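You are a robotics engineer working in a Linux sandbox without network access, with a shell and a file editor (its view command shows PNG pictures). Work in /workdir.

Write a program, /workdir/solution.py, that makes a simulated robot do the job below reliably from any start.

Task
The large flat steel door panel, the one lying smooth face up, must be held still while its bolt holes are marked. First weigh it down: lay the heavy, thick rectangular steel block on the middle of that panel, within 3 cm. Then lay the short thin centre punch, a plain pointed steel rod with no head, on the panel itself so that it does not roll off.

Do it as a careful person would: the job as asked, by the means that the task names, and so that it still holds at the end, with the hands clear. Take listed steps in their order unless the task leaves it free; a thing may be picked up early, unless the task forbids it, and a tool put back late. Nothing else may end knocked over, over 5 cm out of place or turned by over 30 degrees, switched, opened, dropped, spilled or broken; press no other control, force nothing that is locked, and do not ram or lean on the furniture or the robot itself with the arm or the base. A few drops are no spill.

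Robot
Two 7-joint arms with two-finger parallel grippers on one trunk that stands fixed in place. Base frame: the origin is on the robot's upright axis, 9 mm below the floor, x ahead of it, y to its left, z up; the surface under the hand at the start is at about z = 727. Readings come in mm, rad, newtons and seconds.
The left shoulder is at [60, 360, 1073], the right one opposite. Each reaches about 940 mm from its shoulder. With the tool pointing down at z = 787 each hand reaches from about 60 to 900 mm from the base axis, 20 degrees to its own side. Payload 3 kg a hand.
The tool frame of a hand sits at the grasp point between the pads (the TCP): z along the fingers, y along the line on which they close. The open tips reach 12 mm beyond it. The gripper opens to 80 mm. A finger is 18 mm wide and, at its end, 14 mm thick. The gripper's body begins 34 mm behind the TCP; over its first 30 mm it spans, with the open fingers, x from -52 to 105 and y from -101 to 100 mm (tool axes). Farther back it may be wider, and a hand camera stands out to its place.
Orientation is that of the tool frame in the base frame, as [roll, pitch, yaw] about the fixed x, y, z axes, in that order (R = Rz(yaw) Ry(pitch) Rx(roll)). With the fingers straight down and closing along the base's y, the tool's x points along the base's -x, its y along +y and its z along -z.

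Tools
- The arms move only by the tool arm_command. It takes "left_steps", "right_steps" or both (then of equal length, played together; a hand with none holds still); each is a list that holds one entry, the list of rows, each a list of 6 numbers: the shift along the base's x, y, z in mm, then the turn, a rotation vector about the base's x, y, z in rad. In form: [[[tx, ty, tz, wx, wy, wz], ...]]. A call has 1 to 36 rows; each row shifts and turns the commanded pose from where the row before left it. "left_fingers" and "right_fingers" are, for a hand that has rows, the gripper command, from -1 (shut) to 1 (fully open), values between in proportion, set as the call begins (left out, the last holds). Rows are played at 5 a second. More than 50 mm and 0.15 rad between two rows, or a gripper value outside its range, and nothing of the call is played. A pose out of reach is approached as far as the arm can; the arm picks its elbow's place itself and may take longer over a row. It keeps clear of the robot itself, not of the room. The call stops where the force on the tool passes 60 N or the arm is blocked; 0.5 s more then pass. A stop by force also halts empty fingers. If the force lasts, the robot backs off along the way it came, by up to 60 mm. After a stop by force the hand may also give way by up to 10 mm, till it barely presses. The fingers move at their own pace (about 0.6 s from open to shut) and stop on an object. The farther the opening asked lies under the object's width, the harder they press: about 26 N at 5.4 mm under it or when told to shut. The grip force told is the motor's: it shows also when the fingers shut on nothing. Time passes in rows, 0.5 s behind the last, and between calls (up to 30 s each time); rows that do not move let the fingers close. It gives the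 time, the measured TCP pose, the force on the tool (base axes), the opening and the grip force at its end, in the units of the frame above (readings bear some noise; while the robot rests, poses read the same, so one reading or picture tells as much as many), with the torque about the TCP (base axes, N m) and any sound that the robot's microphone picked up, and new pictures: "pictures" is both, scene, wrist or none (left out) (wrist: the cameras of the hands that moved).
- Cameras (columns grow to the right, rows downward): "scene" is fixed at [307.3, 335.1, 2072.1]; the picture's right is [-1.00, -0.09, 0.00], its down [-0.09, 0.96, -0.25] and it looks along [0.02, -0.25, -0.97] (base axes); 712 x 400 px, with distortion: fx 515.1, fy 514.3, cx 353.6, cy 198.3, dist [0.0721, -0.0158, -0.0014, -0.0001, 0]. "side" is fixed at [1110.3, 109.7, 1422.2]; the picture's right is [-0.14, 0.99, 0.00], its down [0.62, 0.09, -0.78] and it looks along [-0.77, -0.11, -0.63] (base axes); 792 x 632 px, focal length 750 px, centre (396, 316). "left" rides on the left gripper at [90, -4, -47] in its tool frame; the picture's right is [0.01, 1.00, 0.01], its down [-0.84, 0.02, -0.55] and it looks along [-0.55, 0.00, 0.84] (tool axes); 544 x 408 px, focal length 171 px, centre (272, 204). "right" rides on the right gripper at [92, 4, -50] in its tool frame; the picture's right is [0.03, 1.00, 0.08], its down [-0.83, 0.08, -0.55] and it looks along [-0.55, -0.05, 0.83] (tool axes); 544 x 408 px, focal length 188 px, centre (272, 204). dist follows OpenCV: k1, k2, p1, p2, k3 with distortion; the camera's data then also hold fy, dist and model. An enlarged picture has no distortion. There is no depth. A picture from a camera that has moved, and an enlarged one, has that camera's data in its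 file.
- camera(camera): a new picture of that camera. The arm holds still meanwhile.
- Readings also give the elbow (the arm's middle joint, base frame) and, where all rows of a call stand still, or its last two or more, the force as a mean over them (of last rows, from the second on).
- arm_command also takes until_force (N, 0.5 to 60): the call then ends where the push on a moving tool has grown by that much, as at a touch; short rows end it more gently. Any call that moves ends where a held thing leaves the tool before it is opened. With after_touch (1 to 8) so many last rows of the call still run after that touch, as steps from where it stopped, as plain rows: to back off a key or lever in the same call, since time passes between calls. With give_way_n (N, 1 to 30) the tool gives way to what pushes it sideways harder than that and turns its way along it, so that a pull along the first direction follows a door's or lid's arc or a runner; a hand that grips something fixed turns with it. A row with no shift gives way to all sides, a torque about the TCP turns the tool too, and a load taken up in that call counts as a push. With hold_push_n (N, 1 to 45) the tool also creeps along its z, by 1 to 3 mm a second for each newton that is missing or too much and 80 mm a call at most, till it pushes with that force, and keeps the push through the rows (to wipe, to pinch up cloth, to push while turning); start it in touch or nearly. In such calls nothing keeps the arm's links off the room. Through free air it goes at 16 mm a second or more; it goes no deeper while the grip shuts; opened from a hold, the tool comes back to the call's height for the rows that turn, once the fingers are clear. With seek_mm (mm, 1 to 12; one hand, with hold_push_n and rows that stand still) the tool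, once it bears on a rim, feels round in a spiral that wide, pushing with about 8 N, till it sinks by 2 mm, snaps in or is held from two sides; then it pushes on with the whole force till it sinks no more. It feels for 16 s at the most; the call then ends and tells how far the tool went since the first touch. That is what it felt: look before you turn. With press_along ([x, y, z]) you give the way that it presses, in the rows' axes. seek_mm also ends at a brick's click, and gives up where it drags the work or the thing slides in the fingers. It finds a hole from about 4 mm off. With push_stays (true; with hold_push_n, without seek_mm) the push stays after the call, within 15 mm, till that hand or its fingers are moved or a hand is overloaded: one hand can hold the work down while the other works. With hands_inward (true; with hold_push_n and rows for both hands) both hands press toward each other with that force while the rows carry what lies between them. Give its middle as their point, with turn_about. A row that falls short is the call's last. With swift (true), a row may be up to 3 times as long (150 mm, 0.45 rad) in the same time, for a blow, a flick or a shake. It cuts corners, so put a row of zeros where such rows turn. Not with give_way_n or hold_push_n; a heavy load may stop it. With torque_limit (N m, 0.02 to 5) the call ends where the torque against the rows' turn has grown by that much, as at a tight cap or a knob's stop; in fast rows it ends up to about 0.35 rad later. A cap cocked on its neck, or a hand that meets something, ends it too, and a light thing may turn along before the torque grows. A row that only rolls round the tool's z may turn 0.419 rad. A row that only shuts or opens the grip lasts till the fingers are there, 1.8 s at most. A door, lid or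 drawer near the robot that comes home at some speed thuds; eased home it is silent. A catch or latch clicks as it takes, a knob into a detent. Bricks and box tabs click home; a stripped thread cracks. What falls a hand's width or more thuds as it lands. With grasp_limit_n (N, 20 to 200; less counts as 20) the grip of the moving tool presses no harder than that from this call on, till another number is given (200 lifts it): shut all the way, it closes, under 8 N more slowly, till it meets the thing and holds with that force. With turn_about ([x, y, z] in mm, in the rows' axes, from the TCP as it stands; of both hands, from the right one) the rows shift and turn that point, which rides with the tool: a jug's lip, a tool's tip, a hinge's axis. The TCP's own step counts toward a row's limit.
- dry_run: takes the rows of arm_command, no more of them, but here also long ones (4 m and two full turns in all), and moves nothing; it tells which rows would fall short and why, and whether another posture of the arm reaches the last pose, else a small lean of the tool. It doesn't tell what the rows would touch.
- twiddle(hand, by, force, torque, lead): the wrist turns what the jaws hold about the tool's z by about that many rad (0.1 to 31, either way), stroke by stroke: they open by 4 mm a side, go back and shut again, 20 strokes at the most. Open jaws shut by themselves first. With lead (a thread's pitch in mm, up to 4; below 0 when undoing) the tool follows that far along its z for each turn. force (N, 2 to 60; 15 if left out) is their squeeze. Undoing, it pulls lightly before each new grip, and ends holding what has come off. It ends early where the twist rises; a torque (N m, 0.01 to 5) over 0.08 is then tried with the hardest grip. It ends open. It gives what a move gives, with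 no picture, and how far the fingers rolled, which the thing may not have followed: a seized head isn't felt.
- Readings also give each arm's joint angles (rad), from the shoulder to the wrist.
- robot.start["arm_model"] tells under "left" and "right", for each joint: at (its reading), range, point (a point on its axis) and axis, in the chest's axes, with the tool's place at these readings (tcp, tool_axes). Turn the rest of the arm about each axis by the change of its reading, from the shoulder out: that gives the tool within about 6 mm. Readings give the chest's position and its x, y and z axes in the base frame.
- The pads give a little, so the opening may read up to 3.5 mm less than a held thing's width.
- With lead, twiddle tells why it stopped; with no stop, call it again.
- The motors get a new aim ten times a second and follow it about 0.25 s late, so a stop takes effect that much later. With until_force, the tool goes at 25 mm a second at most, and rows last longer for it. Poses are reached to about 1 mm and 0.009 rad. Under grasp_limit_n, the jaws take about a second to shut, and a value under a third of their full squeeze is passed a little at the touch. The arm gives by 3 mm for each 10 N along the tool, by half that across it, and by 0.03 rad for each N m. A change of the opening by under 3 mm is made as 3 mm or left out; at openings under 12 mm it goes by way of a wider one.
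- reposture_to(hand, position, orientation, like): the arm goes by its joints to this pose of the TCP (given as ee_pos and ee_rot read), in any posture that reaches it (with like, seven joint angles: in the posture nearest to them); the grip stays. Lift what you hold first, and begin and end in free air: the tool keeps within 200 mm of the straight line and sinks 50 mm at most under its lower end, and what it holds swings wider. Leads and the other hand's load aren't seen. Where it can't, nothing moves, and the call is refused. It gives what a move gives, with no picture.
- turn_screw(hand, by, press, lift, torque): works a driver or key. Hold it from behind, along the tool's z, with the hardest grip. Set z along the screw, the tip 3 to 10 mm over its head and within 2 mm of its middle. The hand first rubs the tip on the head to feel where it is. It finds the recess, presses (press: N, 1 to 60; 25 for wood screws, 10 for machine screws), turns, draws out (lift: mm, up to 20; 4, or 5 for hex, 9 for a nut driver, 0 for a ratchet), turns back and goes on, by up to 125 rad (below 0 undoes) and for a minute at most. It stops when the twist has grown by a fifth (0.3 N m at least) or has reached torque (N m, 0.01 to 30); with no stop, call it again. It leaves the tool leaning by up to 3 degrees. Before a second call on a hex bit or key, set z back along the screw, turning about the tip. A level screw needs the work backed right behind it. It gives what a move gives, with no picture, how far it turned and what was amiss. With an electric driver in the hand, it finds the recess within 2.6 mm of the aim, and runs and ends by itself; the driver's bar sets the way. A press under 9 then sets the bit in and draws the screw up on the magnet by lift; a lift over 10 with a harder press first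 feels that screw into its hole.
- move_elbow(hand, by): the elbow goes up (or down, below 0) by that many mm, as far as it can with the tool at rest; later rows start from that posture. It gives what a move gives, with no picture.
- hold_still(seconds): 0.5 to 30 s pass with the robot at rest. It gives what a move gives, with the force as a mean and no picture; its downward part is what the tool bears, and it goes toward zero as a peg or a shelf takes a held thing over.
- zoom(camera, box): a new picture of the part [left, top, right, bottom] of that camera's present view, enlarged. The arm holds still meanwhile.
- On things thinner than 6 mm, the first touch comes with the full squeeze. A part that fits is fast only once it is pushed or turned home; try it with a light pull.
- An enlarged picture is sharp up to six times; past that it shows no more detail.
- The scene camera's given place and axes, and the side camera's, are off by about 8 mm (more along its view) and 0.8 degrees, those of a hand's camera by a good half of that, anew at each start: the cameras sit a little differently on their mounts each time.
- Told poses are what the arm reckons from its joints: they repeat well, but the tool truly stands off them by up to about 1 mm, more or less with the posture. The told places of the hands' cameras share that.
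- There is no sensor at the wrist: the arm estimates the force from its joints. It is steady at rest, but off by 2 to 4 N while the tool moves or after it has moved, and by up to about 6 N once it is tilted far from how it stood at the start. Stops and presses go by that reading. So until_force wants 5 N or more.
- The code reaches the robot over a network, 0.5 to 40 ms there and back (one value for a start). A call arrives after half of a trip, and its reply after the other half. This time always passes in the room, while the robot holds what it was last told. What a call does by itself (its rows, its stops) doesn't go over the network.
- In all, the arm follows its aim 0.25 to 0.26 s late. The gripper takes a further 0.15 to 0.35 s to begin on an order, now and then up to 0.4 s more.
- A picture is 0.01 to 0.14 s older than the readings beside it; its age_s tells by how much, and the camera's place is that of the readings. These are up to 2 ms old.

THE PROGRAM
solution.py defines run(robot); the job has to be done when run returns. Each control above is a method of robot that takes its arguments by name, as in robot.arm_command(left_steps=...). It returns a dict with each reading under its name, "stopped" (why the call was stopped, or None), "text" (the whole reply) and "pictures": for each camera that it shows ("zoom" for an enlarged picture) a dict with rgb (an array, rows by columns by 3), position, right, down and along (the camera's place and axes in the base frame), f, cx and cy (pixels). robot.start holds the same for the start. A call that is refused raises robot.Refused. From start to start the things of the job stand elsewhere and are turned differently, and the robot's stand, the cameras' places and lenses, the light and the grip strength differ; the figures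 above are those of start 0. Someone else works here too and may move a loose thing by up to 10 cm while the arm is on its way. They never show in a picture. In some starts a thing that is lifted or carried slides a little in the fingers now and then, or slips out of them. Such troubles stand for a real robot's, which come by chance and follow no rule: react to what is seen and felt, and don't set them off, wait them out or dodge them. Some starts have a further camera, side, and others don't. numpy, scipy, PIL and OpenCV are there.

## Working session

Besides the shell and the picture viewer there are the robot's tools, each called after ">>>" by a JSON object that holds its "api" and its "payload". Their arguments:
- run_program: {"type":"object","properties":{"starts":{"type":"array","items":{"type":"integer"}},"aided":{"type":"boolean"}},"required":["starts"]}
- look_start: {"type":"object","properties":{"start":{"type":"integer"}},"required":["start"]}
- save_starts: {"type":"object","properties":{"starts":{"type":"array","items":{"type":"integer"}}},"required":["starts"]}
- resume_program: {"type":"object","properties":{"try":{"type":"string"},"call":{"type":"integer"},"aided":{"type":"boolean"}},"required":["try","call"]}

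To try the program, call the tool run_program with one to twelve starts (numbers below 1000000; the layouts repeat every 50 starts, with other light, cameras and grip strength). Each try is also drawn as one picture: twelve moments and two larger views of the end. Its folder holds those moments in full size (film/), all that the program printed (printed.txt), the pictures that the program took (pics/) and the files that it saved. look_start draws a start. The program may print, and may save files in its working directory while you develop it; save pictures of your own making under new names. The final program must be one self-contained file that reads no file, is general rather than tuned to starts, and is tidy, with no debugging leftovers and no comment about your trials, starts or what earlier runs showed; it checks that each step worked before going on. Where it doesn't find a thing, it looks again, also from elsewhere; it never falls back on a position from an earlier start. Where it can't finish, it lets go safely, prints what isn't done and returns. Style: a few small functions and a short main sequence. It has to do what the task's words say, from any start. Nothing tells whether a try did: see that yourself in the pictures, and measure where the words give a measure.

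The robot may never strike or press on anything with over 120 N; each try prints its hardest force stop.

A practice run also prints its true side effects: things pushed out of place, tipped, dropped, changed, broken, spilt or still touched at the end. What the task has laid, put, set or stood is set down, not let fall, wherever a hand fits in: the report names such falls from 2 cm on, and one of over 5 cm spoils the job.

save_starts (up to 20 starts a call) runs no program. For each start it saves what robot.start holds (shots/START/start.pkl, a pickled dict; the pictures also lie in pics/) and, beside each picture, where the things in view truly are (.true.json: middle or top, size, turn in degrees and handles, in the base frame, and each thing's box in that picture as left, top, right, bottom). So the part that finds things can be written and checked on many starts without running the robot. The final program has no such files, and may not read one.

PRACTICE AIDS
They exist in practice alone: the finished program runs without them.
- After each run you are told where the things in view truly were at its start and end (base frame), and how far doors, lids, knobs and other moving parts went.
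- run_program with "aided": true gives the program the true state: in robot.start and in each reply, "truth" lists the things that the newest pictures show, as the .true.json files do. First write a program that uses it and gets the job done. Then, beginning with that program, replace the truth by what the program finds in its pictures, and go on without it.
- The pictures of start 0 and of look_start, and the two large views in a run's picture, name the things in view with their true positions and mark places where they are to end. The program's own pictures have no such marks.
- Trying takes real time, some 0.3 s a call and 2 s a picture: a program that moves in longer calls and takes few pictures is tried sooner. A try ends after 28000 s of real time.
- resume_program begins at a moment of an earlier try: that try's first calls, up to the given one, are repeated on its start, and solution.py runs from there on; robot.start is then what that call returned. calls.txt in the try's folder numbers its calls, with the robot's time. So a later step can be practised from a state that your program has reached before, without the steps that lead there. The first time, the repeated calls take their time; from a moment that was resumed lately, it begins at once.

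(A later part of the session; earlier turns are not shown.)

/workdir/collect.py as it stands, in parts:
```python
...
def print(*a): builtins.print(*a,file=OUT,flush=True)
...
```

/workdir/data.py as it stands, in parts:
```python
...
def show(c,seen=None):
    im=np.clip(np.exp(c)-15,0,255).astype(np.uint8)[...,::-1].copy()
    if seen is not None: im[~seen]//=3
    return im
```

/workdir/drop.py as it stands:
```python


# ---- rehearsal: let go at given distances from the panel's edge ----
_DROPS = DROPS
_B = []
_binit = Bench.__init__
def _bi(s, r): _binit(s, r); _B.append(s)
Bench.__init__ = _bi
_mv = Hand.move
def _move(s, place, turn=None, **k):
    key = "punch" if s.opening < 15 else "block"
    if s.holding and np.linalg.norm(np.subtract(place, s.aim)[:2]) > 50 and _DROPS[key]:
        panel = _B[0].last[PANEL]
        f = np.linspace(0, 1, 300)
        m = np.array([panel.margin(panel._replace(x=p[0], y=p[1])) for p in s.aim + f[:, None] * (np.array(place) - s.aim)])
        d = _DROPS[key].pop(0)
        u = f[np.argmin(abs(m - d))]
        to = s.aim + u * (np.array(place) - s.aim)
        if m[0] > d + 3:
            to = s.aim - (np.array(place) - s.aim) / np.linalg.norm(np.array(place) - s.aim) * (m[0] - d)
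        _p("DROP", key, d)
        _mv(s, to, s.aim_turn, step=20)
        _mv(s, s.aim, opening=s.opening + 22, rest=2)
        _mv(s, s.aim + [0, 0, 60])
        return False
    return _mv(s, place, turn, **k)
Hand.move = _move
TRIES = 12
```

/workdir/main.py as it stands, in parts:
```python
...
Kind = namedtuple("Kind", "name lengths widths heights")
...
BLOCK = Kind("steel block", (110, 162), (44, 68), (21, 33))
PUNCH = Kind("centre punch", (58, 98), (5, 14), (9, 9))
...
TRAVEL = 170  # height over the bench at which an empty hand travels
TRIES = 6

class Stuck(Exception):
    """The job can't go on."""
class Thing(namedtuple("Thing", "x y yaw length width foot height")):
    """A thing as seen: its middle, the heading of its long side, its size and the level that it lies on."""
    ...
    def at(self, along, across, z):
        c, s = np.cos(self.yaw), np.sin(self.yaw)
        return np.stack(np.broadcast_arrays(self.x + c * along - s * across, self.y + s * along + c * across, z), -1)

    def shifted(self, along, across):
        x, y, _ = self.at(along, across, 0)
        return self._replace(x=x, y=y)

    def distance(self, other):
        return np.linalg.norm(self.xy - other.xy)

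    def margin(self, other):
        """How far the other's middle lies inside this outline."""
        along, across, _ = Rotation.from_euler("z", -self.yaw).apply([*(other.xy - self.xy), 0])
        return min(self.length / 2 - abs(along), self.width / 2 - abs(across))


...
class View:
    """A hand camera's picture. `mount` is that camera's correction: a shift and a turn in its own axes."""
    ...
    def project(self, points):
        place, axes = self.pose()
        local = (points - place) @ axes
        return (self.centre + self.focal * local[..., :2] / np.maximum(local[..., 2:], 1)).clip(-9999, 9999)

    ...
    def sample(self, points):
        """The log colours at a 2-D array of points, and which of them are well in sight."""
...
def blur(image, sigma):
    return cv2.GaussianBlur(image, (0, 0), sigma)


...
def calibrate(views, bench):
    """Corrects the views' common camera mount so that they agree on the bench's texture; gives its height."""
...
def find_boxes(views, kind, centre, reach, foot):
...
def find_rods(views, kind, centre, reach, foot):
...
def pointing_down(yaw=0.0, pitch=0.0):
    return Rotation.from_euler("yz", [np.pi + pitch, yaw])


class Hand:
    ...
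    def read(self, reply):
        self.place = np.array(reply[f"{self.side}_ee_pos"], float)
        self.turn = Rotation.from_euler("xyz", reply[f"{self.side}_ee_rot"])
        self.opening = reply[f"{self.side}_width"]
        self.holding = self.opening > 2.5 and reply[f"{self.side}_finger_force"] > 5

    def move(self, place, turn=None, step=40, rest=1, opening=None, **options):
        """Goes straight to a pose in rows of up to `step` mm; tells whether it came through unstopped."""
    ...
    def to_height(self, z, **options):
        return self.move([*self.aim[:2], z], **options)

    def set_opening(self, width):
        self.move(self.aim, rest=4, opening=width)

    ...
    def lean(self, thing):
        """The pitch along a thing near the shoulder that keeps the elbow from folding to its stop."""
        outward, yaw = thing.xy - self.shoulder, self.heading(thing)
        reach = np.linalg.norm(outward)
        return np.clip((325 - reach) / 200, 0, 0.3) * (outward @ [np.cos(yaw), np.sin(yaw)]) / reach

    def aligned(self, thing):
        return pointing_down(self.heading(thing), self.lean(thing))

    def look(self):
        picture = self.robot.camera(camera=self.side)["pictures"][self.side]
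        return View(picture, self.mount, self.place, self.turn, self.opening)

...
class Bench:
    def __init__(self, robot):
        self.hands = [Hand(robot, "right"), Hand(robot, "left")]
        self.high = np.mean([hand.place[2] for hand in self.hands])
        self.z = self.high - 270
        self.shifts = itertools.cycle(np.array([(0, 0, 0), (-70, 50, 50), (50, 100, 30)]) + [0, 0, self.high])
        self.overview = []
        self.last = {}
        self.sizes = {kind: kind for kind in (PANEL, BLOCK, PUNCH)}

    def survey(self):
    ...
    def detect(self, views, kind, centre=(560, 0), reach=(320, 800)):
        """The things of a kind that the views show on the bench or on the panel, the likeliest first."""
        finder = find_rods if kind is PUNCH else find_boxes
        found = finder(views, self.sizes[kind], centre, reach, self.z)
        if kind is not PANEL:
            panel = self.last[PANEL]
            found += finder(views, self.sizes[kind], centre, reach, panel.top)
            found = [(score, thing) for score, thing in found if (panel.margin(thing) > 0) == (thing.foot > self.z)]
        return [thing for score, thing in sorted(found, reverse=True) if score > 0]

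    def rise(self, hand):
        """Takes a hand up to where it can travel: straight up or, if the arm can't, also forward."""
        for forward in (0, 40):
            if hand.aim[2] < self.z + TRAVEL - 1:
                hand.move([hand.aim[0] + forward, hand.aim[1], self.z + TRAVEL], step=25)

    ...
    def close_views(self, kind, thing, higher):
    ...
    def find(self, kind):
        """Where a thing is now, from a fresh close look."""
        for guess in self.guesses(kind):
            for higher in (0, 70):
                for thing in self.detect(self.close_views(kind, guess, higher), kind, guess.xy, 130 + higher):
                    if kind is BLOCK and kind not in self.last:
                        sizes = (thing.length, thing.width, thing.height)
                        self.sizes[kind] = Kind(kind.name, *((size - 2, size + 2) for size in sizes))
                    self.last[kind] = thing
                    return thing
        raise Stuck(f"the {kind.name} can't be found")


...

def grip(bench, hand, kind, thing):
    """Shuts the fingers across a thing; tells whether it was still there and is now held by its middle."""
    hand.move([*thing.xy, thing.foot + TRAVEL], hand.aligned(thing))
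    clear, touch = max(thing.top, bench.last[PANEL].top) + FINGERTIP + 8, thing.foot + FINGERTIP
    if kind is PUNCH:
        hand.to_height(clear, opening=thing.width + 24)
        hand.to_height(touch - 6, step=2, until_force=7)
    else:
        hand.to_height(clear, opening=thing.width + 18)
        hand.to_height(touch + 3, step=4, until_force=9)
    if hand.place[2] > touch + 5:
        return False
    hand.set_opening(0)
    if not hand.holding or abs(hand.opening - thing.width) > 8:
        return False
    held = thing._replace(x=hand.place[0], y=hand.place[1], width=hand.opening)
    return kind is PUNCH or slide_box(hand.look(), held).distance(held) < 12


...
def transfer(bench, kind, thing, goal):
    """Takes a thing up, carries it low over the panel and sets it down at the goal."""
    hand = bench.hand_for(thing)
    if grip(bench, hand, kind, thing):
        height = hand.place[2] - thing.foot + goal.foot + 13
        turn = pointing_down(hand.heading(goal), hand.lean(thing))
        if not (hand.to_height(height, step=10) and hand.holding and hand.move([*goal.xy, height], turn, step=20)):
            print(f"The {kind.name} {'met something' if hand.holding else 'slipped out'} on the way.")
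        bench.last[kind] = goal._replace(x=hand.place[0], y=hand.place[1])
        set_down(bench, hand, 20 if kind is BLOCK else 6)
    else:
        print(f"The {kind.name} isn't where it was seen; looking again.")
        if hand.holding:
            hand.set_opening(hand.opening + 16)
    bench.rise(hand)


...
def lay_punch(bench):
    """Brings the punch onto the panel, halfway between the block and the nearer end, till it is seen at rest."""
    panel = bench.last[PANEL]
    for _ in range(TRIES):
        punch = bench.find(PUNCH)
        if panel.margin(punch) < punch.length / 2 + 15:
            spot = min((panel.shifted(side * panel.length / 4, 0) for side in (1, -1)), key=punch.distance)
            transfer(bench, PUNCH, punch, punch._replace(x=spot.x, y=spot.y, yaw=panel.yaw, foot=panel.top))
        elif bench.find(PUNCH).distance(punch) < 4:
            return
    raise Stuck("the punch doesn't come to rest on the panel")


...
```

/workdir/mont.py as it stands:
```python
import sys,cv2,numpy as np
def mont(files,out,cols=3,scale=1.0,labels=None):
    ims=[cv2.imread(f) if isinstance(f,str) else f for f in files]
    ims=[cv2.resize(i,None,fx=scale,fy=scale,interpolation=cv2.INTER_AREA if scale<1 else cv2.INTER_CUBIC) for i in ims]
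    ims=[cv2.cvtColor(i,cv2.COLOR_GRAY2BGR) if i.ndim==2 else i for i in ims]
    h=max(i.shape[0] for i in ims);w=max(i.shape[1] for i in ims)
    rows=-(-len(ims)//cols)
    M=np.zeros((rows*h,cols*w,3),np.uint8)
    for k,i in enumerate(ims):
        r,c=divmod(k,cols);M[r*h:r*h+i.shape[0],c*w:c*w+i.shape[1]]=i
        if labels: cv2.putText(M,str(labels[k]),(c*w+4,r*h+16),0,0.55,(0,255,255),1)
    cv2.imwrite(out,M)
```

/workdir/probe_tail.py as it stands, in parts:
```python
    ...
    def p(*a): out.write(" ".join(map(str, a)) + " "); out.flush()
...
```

```bash
cd /workdir && for s in 21 10 16; do echo; echo == $s; sed 's#/90##g; s/still:/_/g; s/side:/~/g' runs/010_start$s/out.txt; done
```

```text
== 21

rep 0 7.8 grip-7.6 up10:-8.0 _-8.0 _-8.0 _-8.0 ~-8.1 ~-7.6 ~-8.4 ~-7.9 up45:-7.9 _-7.8 _-7.8 _-7.8 ~-8.1 ~-8.1 ~-7.3 ~-8.4 
rep 1 7.8 grip-7.7 up10:-8.2 _-8.2 _-8.1 _-8.2 ~-8.3 ~-7.8 ~-7.6 ~-8.5/92 up45:-8.2/92 _-8.1/92 _-8.1/92 _-8.1/92 ~-8.9/92 ~-8.4/92 ~-8.0/92 ~-8.0/92 
rep 2 7.8 grip-7.8 up10:-7.6 _-7.6 _-7.6 _-7.6 ~-8.2 ~-7.8 ~-8.1 ~-8.0 up45:-8.1 _-8.1 _-8.1 _-8.1 ~-7.9 ~-7.8 ~-8.0 ~-7.9 
rep 3 7.8 grip-7.9 up10:-7.6 _-7.6 _-7.6 _-7.6 ~-8.2 ~-8.0 ~-8.6 ~-7.7 up45:-8.5 _-8.4 _-8.4 _-8.4 ~-8.1 ~-8.0 ~-7.6 ~-7.9 
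rep 4 7.8 grip-8.1 up10:-8.7 _-8.6 _-8.6 _-8.6 ~-8.6 ~-7.9 ~-7.8 ~-7.7 up45:-8.5 _-8.5 _-8.5 _-8.4 ~-7.9 ~-53.4/89 
rep 5 7.8 grip-7.9 up10:-7.9 _-7.8 _-7.8 _-7.8 ~-7.7 ~-7.8 ~-7.8 ~-18.2 
== 10

rep 0 6.8 grip-8.4 up10:-8.9 _-8.8 _-8.8 _-8.8 ~-9.1 ~-8.7 ~-8.5 ~-8.7 up45:-9.0 _-9.0 _-9.0 _-9.0 ~-8.5 ~-9.1 ~-8.9 ~-9.1 
rep 1 6.8 grip-8.0 up10:-8.1 _-8.0 _-8.0 _-8.0 ~-8.7 ~-8.6 ~-9.1/93 ~-10.2/97 up45:-10.1/97 _-10.1/97 _-10.1/97 _-10.1/97 ~-10.2/97 ~-10.4/97 ~-10.8/97 ~-10.6/97 
rep 2 6.8 grip-7.9 up10:-8.4 _-8.3 _-8.3 _-8.3 ~-7.9 ~-8.3 ~-7.8 ~-8.1 up45:-8.2 _-8.2 _-8.2 _-8.2 ~-13.1/91 ~-12.2/91 ~-12.6/91 ~-12.3/91 
rep 3 6.8 grip-7.9 up10:-8.0 _-7.9 _-8.0 _-7.9 ~-7.8 ~-8.7 ~-7.9 ~-7.7 up45:-7.9 _-7.9 _-7.9 _-7.9 ~-8.1 ~-53.5 
rep 4 6.8 grip-7.9 up10:-7.9 _-7.8 _-7.8 _-7.8 ~-8.1 ~-7.9 ~-7.8 ~-8.6 up45:-8.3 _-8.1 _-8.1 _-8.1 ~-8.1 ~-7.8 ~-8.0 ~-53.3/89 
rep 5 6.8 grip-8.0 up10:-13.5/95 _-13.5/95 _-13.5/95 _-13.5/95 ~-13.5/95 ~-14.0/95 ~-13.9/95 ~-13.8/95 up45:-49.8 
== 16

rep 0 0.0 grip-7.7 
rep 1 7.0 grip-8.0 up10:-8.8/92 _-8.7/92 _-8.7/92 _-8.7/92 ~-8.6/92 ~-8.9/92 ~-8.3/92 ~-8.7/92 up45:-10.0/94 _-9.8/94 _-9.8/94 _-9.8/94 ~-9.8/94 ~-9.5/94 ~-9.6/94 ~-9.7/94 
rep 2 7.0 grip-7.9 up10:-8.7 _-8.6 _-8.6 _-8.6 ~-8.0 ~-7.7 ~-7.8 ~-7.9 up45:-7.8 _-7.7 _-7.7 _-7.7 ~-8.4 ~-8.3 ~-7.8 ~-8.0 
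rep 3 7.0 grip-8.3 up10:-9.1 _-9.0 _-9.0 _-9.0 ~-8.8 ~-8.4 ~-8.3 ~-8.2 up45:-8.6 _-8.5 _-8.5 _-8.5 ~-9.1 ~-9.2 ~-8.8 ~-9.0 
rep 4 7.0 grip-8.0 up10:-7.8 _-7.8 _-7.8 _-7.8 ~-8.6 ~-7.5 ~-8.5 ~-7.9 up45:-7.8 _-7.6 _-7.6 _-7.6 ~-7.8 ~-8.0 ~-7.9 ~-8.4 
rep 5 7.0 grip-7.9 up10:-8.1 _-8.0 _-8.0 _-8.0 ~-8.3 ~-8.0 ~-8.3 ~-8.2/91 up45:-9.3/91 _-9.2/91 _-9.2/91 _-9.2/91 ~-8.4/91 ~-9.0/91 ~-8.9/91 ~-8.2/91 
```

```bash
cd /workdir && grep -n -i -B1 -A1 "60 N\|passed\|blocked" runs/010_start21/calls.txt | cut -c1-260 | head; head -c 600 runs/010_start21/calls.txt; cat > rec.py <<'EOF'
"""Load the views of a recorded run, calibrated."""
import pickle,numpy as np,os
from scipy.spatial.transform import Rotation
def load(V,d):
    st,log=pickle.load(open(f'runs/{d}/log.pkl','rb'))
    M={'left':np.zeros(6),'right':np.zeros(6)};cur=st;out=[];T={}
    for i,(n,k,r) in enumerate(log,1):
        T.update({t['name']:t for t in r.get('truth') or []})
        if n=='arm_command': cur=r
        elif n=='camera':
            h=k['camera'];p=r['pictures'][h]
            v=V.View(p,M[h],np.array(cur[h+'_ee_pos']),Rotation.from_euler('xyz',cur[h+'_ee_rot']),cur[h+'_width'])
            v.rgb=p['rgb'];v.n=i;v.hand=h;v.truth=dict(T);v.tcp=np.array(cur[h+'_ee_pos']);out.append(v)
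    f=f'runs/{d}/cal.pkl'
    if not os.path.exists(f):
        hi=(st['left_ee_pos'][2]+st['right_ee_pos'][2])/2
        z=np.mean([V.calibrate(out[a:a+5],hi-270) for a in (0,5)])
        c=T['steel cabinet door panel']['centre']
        panel=max(V.find_boxes(out[10:12],V.PANEL,c[:2],130,z))[1]
        pickle.dump((z,M,tuple(panel)),open(f,'wb'))
    z,M2,panel=pickle.load(open(f,'rb'))
    for h in M: M[h][:]=M2[h]
    return out,z,V.Thing(*panel)
EOF
python3 - <<'EOF'
import main as V, rec, numpy as np, cv2
from mont import mont
ims=[];lab=[]
for d,sel in (('009_start22',slice(20,24)),('009_start20',slice(32,34)),('009_start21',slice(-2,None))):
    W,z,panel=rec.load(V,d)
    for v in W[sel]:
        c=v.project(np.array(v.truth['centre punch']['centre'],float)).astype(int)
        im=cv2.copyMakeBorder(v.rgb[...,::-1],80,80,80,80,0)[c[1]:c[1]+160,c[0]:c[0]+160]
        ims.append(im.copy());lab.append(f'{d[-2:]} #{v.n}')
mont(ims,'v/lean.png',4,2,lab)
EOF
```

```text
1 3.4 s arm_command
2 3.4 s camera
3 5.1 s arm_command
4 10.0 s arm_command
5 12.0 s arm_command
6 13.3 s arm_command
7 16.0 s arm_command
8 18.7 s arm_command
9 21.4 s arm_command
10 22.7 s arm_command
11 24.1 s arm_command
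12 25.4 s arm_command
13 26.7 s arm_command
14 28.2 s arm_command
15 30.9 s arm_command
16 33.6 s arm_command
17 36.3 s arm_command
18 37.6 s arm_command
19 39.0 s arm_command
20 40.3 s arm_command
21 41.6 s arm_command
22 45.7 s arm_command
23 47.6 s arm_command
24 48.7 s arm_command
25 50.1 s arm_command
26 55.1 s arm_command
27 57.0 s arm_command
28 58.1 s arm_command
2
```

View /workdir/v/lean.png

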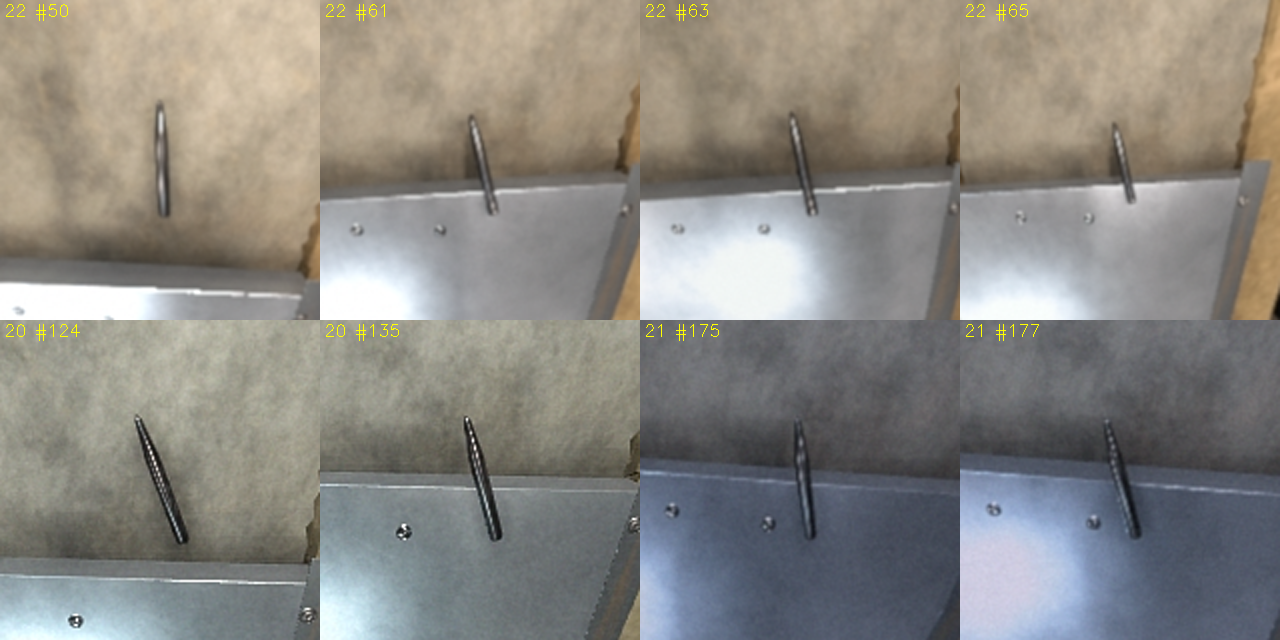

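```bash
cd /workdir && cat > probe_tail.py <<'EOF'


def run(robot):
    out = open("probe.txt", "w")
    def p(*a): out.write(" ".join(map(str, a)) + " "); out.flush()
    last = {}
    class R:
        start = robot.start
        def __getattr__(s, n):
            def f(**k):
                r = getattr(robot, n)(**k); last.update({t["name"]: t for t in r.get("truth") or []}); return r
            return f
    N = "steel backing bar"
    g = Hand(R(), "right"); g.move(np.array([450, -520, g.place[2]]), pointing_down())
    h = Hand(R(), "left")
    h.move(np.array([450, 250, h.place[2]]), pointing_down()); h.look()
    z0, top = last["steel cabinet door panel"]["foot_top_z"]
    spots = [np.array(last["steel cabinet door panel"]["centre"][:2]) + [0, d] for d in (-150, 150)]
    def rel(tag):
        t = last[N]; p(tag + "%.0f,%.1f/%d" % (t["centre"][0] - h.place[0], t["centre"][2] - h.place[2], t["tilt"])); return h.holding
    for rep in range(10):
        t = last[N]
        th = Thing(*t["centre"][:2], np.radians(t["yaw"]), 80, 9, t["foot_top_z"][0], 9)
        h.move([*th.xy, top + 90], h.aligned(th), opening=75); h.look()
        h.to_height(th.foot + 15, step=5, until_force=9)
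        h.set_opening(0); p("\nrep", rep, h.opening)
        ok = rel("grip")
        for tag, f in [("up:", lambda: h.to_height(top + 15 + (13 if rep == 0 else 45), step=10)), ("side:", lambda: h.move([*spots[rep % 2], h.aim[2]], step=20))]:
            if not ok: break
            f(); ok = rel(tag)
        if ok:
            h.to_height(z0, step=3, until_force=20); h.set_opening(75)
        h.to_height(top + 90)
EOF
cat main.py probe_tail.py dbg.py > solution.py
cat > t_single.py <<'EOF'
import main as V, rec, numpy as np, glob, sys
from multiprocessing import Pool
def job(d):
    W,z,panel=rec.load(V,d);o=[]
    for a,b in zip(W,W[1:]):
        t=b.truth['centre punch'];c=np.array(t['centre'][:2])
        if not (b.n-a.n==2 and 60<np.linalg.norm(a.tcp-b.tcp)<72 and np.linalg.norm(b.tcp[:2]-c)<110 and b.tcp[2]<z+290): continue
        row=[]
        for vs in ([a,b],[b],[a]):
            f=[x for lv in (z,panel.top) for x in V.find_rods(vs,V.PUNCH,b.tcp[:2],130,lv)]
            f=[(s,r) for s,r in f if (panel.margin(r)>-7 if r.foot>z else panel.margin(r)<10)]
            tr=[x for x in f if np.linalg.norm(x[1].xy-c)<25];fa=[x for x in f if np.linalg.norm(x[1].xy-c)>=25]
            row+=[max(tr)[0] if tr else -1,max(fa)[0] if fa else -1]
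        o.append((d,b.n,t['tilt'],round(t['centre'][2]-z),row))
    return o
if __name__=='__main__':
    D=[x.split('/')[1] for p in sys.argv[1:] for x in sorted(glob.glob(f'runs/{p}_*'))]
    R=[x for o in Pool(4).map(job,D) for x in o]
    A=np.array([r[-1] for r in R]);print(len(A))
    for q in (0,5,25,50,75,95,100): print(q,np.percentile(A,q,axis=0).round(2))
    for r in R:
        if min(r[-1][0:3:2])<0.1 or max(r[-1][1:4:2])>-0.03: print(*r[:4],np.round(r[-1],2))
EOF
nproc; time python3 t_single.py 006 008 009
```

```text
2multiprocessing.pool.RemoteTraceback: 
"""
Traceback (most recent call last):
  File "/workdir/t_single.py", line 6, in job
    t=b.truth['centre punch'];c=np.array(t['centre'][:2])
      ~~~~~~~^^^^^^^^^^^^^^^^
KeyError: 'centre punch'
"""

The above exception was the direct cause of the following exception:

Traceback (most recent call last):
  File "/workdir/t_single.py", line 18, in <module>
    R=[x for o in Pool(4).map(job,D) for x in o]
                  ~~~~~~~~~~~^^^^^^^
KeyError: 'centre punch'

real	0m51.161s
user	1m37.957s
sys	0m1.768s
```

>>> {"api": "run_program", "payload": {"starts": [21,10], "aided": true}}

```text
start 21: the program ran to its end; ended at 207 s after 93 calls; force stops 0; side effects: none; picture: runs/011_start21/film.png
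truly, at the start (base frame, mm): steel backing bar middle [410.0, 395.0, 834.0], turned 1.0 degrees; steel cabinet door panel middle [491.0, -52.0, 836.0], turned -96.0 degrees; centre punch middle [423.0, -400.0, 824.0], turned -13.0 degrees; old punched disc middle [612.0, 248.0, 820.0], turned -6.0 degrees; punched disc middle [659.0, 277.0, 820.0], turned -45.0 degrees; punched disc middle [606.0, 260.0, 820.0], turned -26.0 degrees; punched disc middle [645.0, 288.0, 820.0], turned -51.0 degrees; punched disc middle [664.0, 299.0, 820.0], turned -48.0 degrees; old punched disc middle [643.0, 305.0, 820.0], turned -103.0 degrees; punched disc middle [603.0, 288.0, 820.0], turned -44.0 degrees; punched disc middle [573.0, 252.0, 820.0], turned -42.0 degrees; punched disc middle [605.0, 302.0, 820.0], turned -26.0 degrees; punched disc middle [592.0, 293.0, 820.0], turned 161.0 degrees; old punched disc middle [628.0, 315.0, 820.0], turned -128.0 degrees; punched disc middle [555.0, 231.0, 820.0], turned -50.0 degrees; old punched disc middle [578.0, 290.0, 820.0], turned -79.0 degrees
truly, at the end (base frame, mm): steel backing bar middle [492.0, 98.0, 867.0], turned 1.0 degrees; steel cabinet door panel middle [491.0, -52.0, 836.0], turned -96.0 degrees; centre punch middle [423.0, -400.0, 824.0], turned -13.0 degrees; old punched disc middle [554.0, 260.0, 820.0], turned 59.0 degrees; old punched disc middle [612.0, 248.0, 820.0], turned -6.0 degrees; punched disc middle [507.0, 306.0, 820.0], turned 64.0 degrees; old punched disc middle [578.0, 290.0, 820.0], turned -79.0 degrees; old punched disc middle [570.0, 302.0, 820.0], turned -31.0 degrees; punched disc middle [592.0, 293.0, 820.0], turned 161.0 degrees; punched disc middle [560.0, 314.0, 820.0],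 turned -86.0 degrees; old punched disc middle [593.0, 304.0, 820.0], turned -62.0 degrees; punched disc middle [577.0, 312.0, 820.0], turned -24.0 degrees; punched disc middle [605.0, 302.0, 820.0], turned -26.0 degrees; punched disc middle [523.0, 332.0, 820.0], turned -58.0 degrees; punched disc middle [556.0, 326.0, 820.0], turned -80.0 degrees; old punched disc middle [577.0, 327.0, 820.0], turned -92.0 degrees
truly, parts that move: hinge leaf turns from 0 (shut) to -180 (open) degrees: 0 at the start, 0 to 0 on the way, 0 at the end; hinge leaf turns from 0 (shut) to -180 (open) degrees: 0 at the start, 0 to 0 on the way, 0 at the end; hinge leaf turns from 0 (shut) to -180 (open) degrees: -16.9 at the start, -16.9 to -16.9 on the way, -16.9 at the end; hinge leaf turns from 0 (shut) to -180 (open) degrees: 0 at the start, 0 to 0 on the way, 0 at the end; hinge leaf turns from 0 (shut) to -180 (open) degrees: -87.7 at the start, -87.7 to -87.7 on the way, -87.7 at the end; hinge leaf turns from 0 (shut) to -180 (open) degrees: 0 at the start, 0 to 0 on the way, 0 at the end; front bolt guide slides from 30 (shut) to 88 (open) mm: 43 at the start, 43 to 43 on the way, 43 at the end

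start 10: the program ran to its end; ended at 206 s after 93 calls; force stops 0; side effects: none; picture: runs/011_start10/film.png
truly, at the start (base frame, mm): steel backing bar middle [363.0, 382.0, 773.0], turned -2.0 degrees; steel cabinet door panel middle [541.0, 7.0, 775.0], turned -84.0 degrees; centre punch middle [546.0, -320.0, 764.0], turned -3.0 degrees; old punched disc middle [554.0, 336.0, 760.0], turned -67.0 degrees; old punched disc middle [545.0, 346.0, 760.0], turned -20.0 degrees; punched disc middle [568.0, 312.0, 760.0], turned -75.0 degrees; punched disc middle [509.0, 300.0, 760.0], turned 79.0 degrees; punched disc middle [534.0, 355.0, 760.0], turned -74.0 degrees; punched disc middle [567.0, 342.0, 760.0], turned -7.0 degrees; old punched disc middle [574.0, 333.0, 760.0], turned -67.0 degrees; punched disc middle [550.0, 357.0, 760.0], turned -13.0 degrees; old punched disc middle [566.0, 353.0, 760.0], turned -50.0 degrees; old punched disc middle [581.0, 305.0, 760.0], turned -1.0 degrees; punched disc middle [528.0, 365.0, 760.0], turned -68.0 degrees; old punched disc middle [497.0, 345.0, 760.0], turned -58.0 degrees; old punched disc middle [546.0, 370.0, 760.0], turned -81.0 degrees
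truly, at the end (base frame, mm): steel backing bar middle [541.0, 158.0, 804.0], turned -2.0 degrees; steel cabinet door panel middle [541.0, 7.0, 775.0], turned -84.0 degrees; centre punch middle [546.0, -320.0, 764.0], turned -3.0 degrees; punched disc middle [509.0, 300.0, 760.0], turned 79.0 degrees; old punched disc middle [581.0, 305.0, 760.0], turned -1.0 degrees; punched disc middle [568.0, 312.0, 760.0], turned -75.0 degrees; old punched disc middle [574.0, 333.0, 760.0], turned -67.0 degrees; old punched disc middle [554.0, 336.0, 760.0], turned -67.0 degrees; punched disc middle [601.0, 330.0, 760.0], turned 25.0 degrees; punched disc middle [567.0, 342.0, 760.0], turned -7.0 degrees; old punched disc middle [545.0, 346.0, 760.0], turned -20.0 degrees; old punched disc middle [597.0, 337.0, 760.0], turned 29.0 degrees; old punched disc middle [497.0, 345.0, 760.0], turned -58.0 degrees; old punched disc middle [566.0, 353.0, 760.0], turned -50.0 degrees; punched disc middle [534.0, 355.0, 760.0], turned -74.0 degrees; punched disc middle [577.0, 353.0, 760.0], turned -14.0 degrees
truly, parts that move: hinge leaf turns from 0 (shut) to -180 (open) degrees: 0 at the start, 0 to 0 on the way, 0 at the end; hinge leaf turns from 0 (shut) to -180 (open) degrees: 0 at the start, 0 to 0 on the way, 0 at the end; hinge leaf turns from 0 (shut) to -180 (open) degrees: -18.2 at the start, -18.2 to -18.2 on the way, -18.2 at the end; hinge leaf turns from 0 (shut) to -180 (open) degrees: 0 at the start, 0 to 0 on the way, 0 at the end; hinge leaf turns from 0 (shut) to -180 (open) degrees: 0 at the start, 0 to 0 on the way, 0 at the end; hinge leaf turns from 0 (shut) to -180 (open) degrees: 0 at the start, 0 to 0 on the way, 0 at the end
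```

```bash
cd /workdir && cat runs/011_start*/probe.txt; grep -h STOP runs/011_start*/out.txt | grep -v "changed by" | cut -c1-250
```

```text
rep 0 53.5 grip-0,-2.3/0 up:1,-2.2/0 side:0,-3.1/0 
rep 1 53.5 grip-1,-1.7/0 up:-0,-1.7/0 side:0,-1.5/0 
rep 2 53.5 grip-1,-1.3/0 up:-1,-1.5/0 side:-1,-1.3/0 
rep 3 53.5 grip0,-2.0/0 up:0,-1.9/0 side:0,-2.4/0 
rep 4 53.5 grip1,-1.5/0 up:1,-1.7/0 side:0,-1.0/0 
rep 5 53.5 grip-1,-2.0/0 up:-1,-2.5/0 side:-1,-2.3/0 
rep 6 53.5 grip0,-1.2/0 up:0,-1.4/0 side:0,-1.4/0 
rep 7 53.5 grip0,-1.3/0 up:0,-1.7/0 side:1,-1.7/0 
rep 8 53.5 grip1,-1.7/0 up:1,-1.7/0 side:1,-1.4/0 
rep 9 53.5 grip1,-1.5/0 up:0,-1.7/0 side:1,-1.9/0 
rep 0 57.4 grip0,-1.2/0 up:0,-1.7/0 side:1,-2.0/0 
rep 1 57.4 grip0,-0.7/0 up:1,-0.8/0 side:0,-0.8/0 
rep 2 57.4 grip2,-1.3/0 up:1,-1.6/0 side:2,-2.0/0 
rep 3 57.4 grip0,-1.1/0 up:0,-1.7/0 side:1,-0.7/0 
rep 4 57.4 grip0,-0.6/0 up:1,-0.4/0 side:1,-7.3/0 
rep 5 57.4 grip0,-0.7/0 up:0,-1.1/0 side:1,-0.5/0 
rep 6 57.4 grip0,-1.0/0 up:1,-1.4/0 side:0,-1.2/0 
rep 7 57.4 grip0,-0.8/0 up:-0,-1.0/0 side:-0,-0.9/0 
rep 8 57.4 grip-1,-0.4/0 up:-0,-0.7/0 side:-0,-0.6/0 
rep 9 57.4 grip1,-0.8/0 up:1,-1.0/0 side:1,-0.6/0 
```

```bash
cd /workdir && sed -i "s/        t=b.truth\['centre punch'\];c=/        if 'centre punch' not in b.truth: continue\n        t=b.truth['centre punch'];c=/; s/Pool(4)/Pool(2)/" t_single.py && time python3 t_single.py 006 008 009
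```

```text
86
0 [-1.   -2.29 -0.15 -2.04 -0.7  -1.  ]
5 [ 0.16 -1.    0.09 -1.    0.08 -0.78]
25 [ 0.29 -0.54  0.2  -0.56  0.24 -0.4 ]
50 [ 0.35 -0.36  0.27 -0.39  0.31 -0.24]
75 [ 0.4  -0.25  0.33 -0.25  0.34 -0.16]
95 [ 0.45 -0.09  0.39 -0.08  0.39 -0.06]
100 [ 0.48 -0.01  0.42 -0.05  0.42  0.01]
008_start11 63 90 39 [ 0.45 -0.01  0.33 -0.08  0.39 -0.12]
008_start18 65 90 34 [ 0.17 -0.32  0.06 -0.17  0.15 -0.57]
009_start21 72 90 4 [ 0.15 -0.14  0.09 -1.48  0.14 -0.18]
009_start21 177 90 37 [ 0.02 -0.22 -0.05 -0.29 -0.08 -0.65]
009_start22 63 55 22 [-1.   -0.07 -0.1  -0.45 -0.7  -0.26]
009_start22 67 55 22 [-0.98 -0.13 -0.15 -0.54 -0.24 -0.08]
real	0m20.876s
user	0m37.910s
sys	0m1.232s
```

```bash
cd /workdir && cat > t_lean.py <<'EOF'
import main as V, rec, numpy as np, cv2, data
from mont import mont
ims=[]
def thin2(colours):
    grey = V.blur(colours.mean(2), 0.6)
    ground = cv2.medianBlur(np.uint8(grey * 45), 23).astype(np.float32) / 45
    dark = cv2.morphologyEx(grey, cv2.MORPH_OPEN, np.ones((1, 5)))
    depth = cv2.morphologyEx(dark, cv2.MORPH_BLACKHAT, np.ones((1, 13)))
    return depth ** 2 / (depth ** 2 + 0.2 ** 2)
for d,ns in (('009_start22',(61,63,67)),('009_start21',(72,175,177)),('008_start18',(65,)),('009_start20',(135,))):
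    W,z,panel=rec.load(V,d)
    for v in W:
        if v.n not in ns: continue
        t=v.truth['centre punch'];c=t['centre']
        r=V.Thing(c[0],c[1],np.radians(t['yaw']+(90 if t['tilt']>80 else 0)),80,9,c[2]-4,9)
        g=r.at(1.5*np.arange(-52,53)[:,None],1.5*np.arange(-20,21),c[2])
        col,_=v.sample(g)
        ims.append(np.hstack([data.show(col)]+[np.uint8(np.dstack([f(col)]*3)*255) for f in (V.thin_dark,thin2)]))
mont(ims,'v/lean.png',4,2.6)
EOF
python3 t_lean.py
```

```text
(no output)
```

View /workdir/v/lean.png

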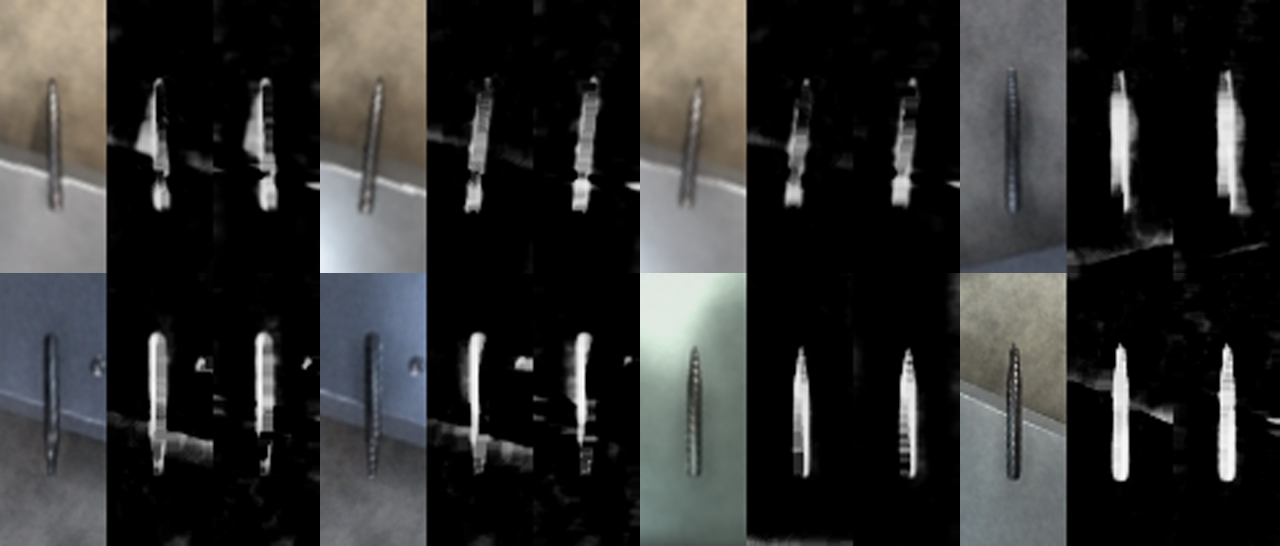

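```bash
cd /workdir && python3 - <<'EOF'
s=open('main.py').read()
def rep(a,b):
    global s
    assert s.count(a)==1,a
    s=s.replace(a,b)
rep("TRIES = 6","TRIES = 20")
rep('''        self.last = {}
''','''        self.last = {}
        self.let_go = {}
''')
rep('''            found = [(score, thing) for score, thing in found if (panel.margin(thing) > 0) == (thing.foot > self.z)]
        return [thing for score, thing in sorted(found, reverse=True) if score > 0]
''','''            found = [(score, thing) for score, thing in found
                     if (panel.margin(thing) > -7 if thing.foot > self.z else panel.margin(thing) < 10)]
        return [thing for score, thing in sorted(found, reverse=True) if score > self.least_score(kind, thing)]

    def least_score(self, kind, thing):
        """A fainter rod will do right where the punch left the fingers."""
        return -0.25 if kind is PUNCH and kind in self.let_go and thing.distance(self.let_go[kind]) < 60 else 0
''')
rep('''                for thing in self.detect(self.close_views(kind, guess, higher), kind, guess.xy, 130 + higher):
                    if kind is BLOCK and kind not in self.last:
                        sizes = (thing.length, thing.width, thing.height)
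                        self.sizes[kind] = Kind(kind.name, *((size - 2, size + 2) for size in sizes))
                    self.last[kind] = thing
                    return thing
        raise Stuck(f"the {kind.name} can't be found")
''','''                views = self.close_views(kind, guess, higher)
                found = self.detect(views, kind, guess.xy, 130 + higher)
                if not found and kind is PUNCH and kind in self.last:  # two views don't agree on a leaning rod
                    found = self.detect(views[-1:], kind, guess.xy, 60)
                if found:
                    return self.remember(kind, found[0])
        raise Stuck(f"the {kind.name} can't be found")

    def remember(self, kind, thing):
        if kind is BLOCK and kind not in self.last:
            self.sizes[kind] = Kind(kind.name, *((s - 2, s + 2) for s in (thing.length, thing.width, thing.height)))
        self.last[kind] = thing
        return thing
''')
rep('''def grip(bench, hand, kind, thing):
    """Shuts the fingers across a thing; tells whether it was still there and is now held by its middle."""
''','''def clear_of_edge(panel, rod):
    """The point of a rod nearest to its middle where neither finger comes down on the panel's edge."""
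    def room(point):
        margins = [panel.margin(point.shifted(0, side)) for side in (-30, 30)]
        return min(25, min(margins) if rod.foot > panel.foot else -max(margins))

    return max((rod.shifted(along, 0) for along in (0, 7, -7, 14, -14, 21, -21)), key=room)


def grip(bench, hand, kind, thing):
    """Shuts the fingers across a thing; tells whether it was still there and is now held by its middle."""
''')
rep('''        height = hand.place[2] - thing.foot + goal.foot + 13
''','''        height = hand.place[2] - thing.foot + goal.foot + 13 + thing.height / 2
''')
rep('''        bench.last[kind] = goal._replace(x=hand.place[0], y=hand.place[1])
''','''        bench.last[kind] = bench.let_go[kind] = goal._replace(x=hand.place[0], y=hand.place[1])
''')
rep('''        print(f"The {kind.name} isn't where it was seen; looking again.")
''','''        print(f"The {kind.name} isn't where it was seen; looking again.")
        bench.let_go.pop(kind, None)
''')
rep('''            transfer(bench, PUNCH, punch, punch._replace(x=spot.x, y=spot.y, yaw=panel.yaw, foot=panel.top))
''','''            goal = punch._replace(x=spot.x, y=spot.y, yaw=panel.yaw, foot=panel.top)
            transfer(bench, PUNCH, clear_of_edge(panel, punch), goal)
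''')
open('main.py','w').write(s)
d=open('drop.py').read()
d=d.replace('''        _mv(s, s.aim, opening=s.opening + 22, rest=2)
''','''        if LOW: _mv(s, np.array([*s.aim[:2], panel.top + 14]), step=2, until_force=6)
        _mv(s, s.aim, opening=s.opening + 22, rest=2)
''').replace("TRIES = 12\n","")
open('drop.py','w').write(d)
EOF
cat > mk.sh <<'EOF'
cat main.py dbg.py > solution.py
if [ -n "$1" ]; then echo "DROPS = $1; LOW = $2" >> solution.py; cat drop.py >> solution.py; fi
EOF
cat > dig.sh <<'EOF'
for d in runs/$1_*; do echo "=== $d"; awk '/find_rods 10/{f=1} f' $d/out.txt | grep -E "TRUTH|DROP|find_rods|left the tool|fingers': -1" | sed -E "s/\[\('g bar.*\('punch',/ /; s/ T \[[^]]*\]//; s/^#[0-9]+ +TRUTH +/T/; s/\) -?[0-9]\.[0-9][0-9] \(.*/)/; s/^ +find_rods/  r/; s/ r t.* at / /; s/ F .*left the tool.*/ LEFT/; s/ F \[[^]]*\]//; s/\.0([],])/\1/g" | awk '/^T/{if($0==p)next;p=$0} !/  r [0-9]+ -(0\.[3-9]|[1-9])/' | cut -c1-100 | head -${2:-60}; done
EOF
sh mk.sh '{"block": [], "punch": [-22, -14, -8, -3, 1]}' 1
```

```text
(no output)
```

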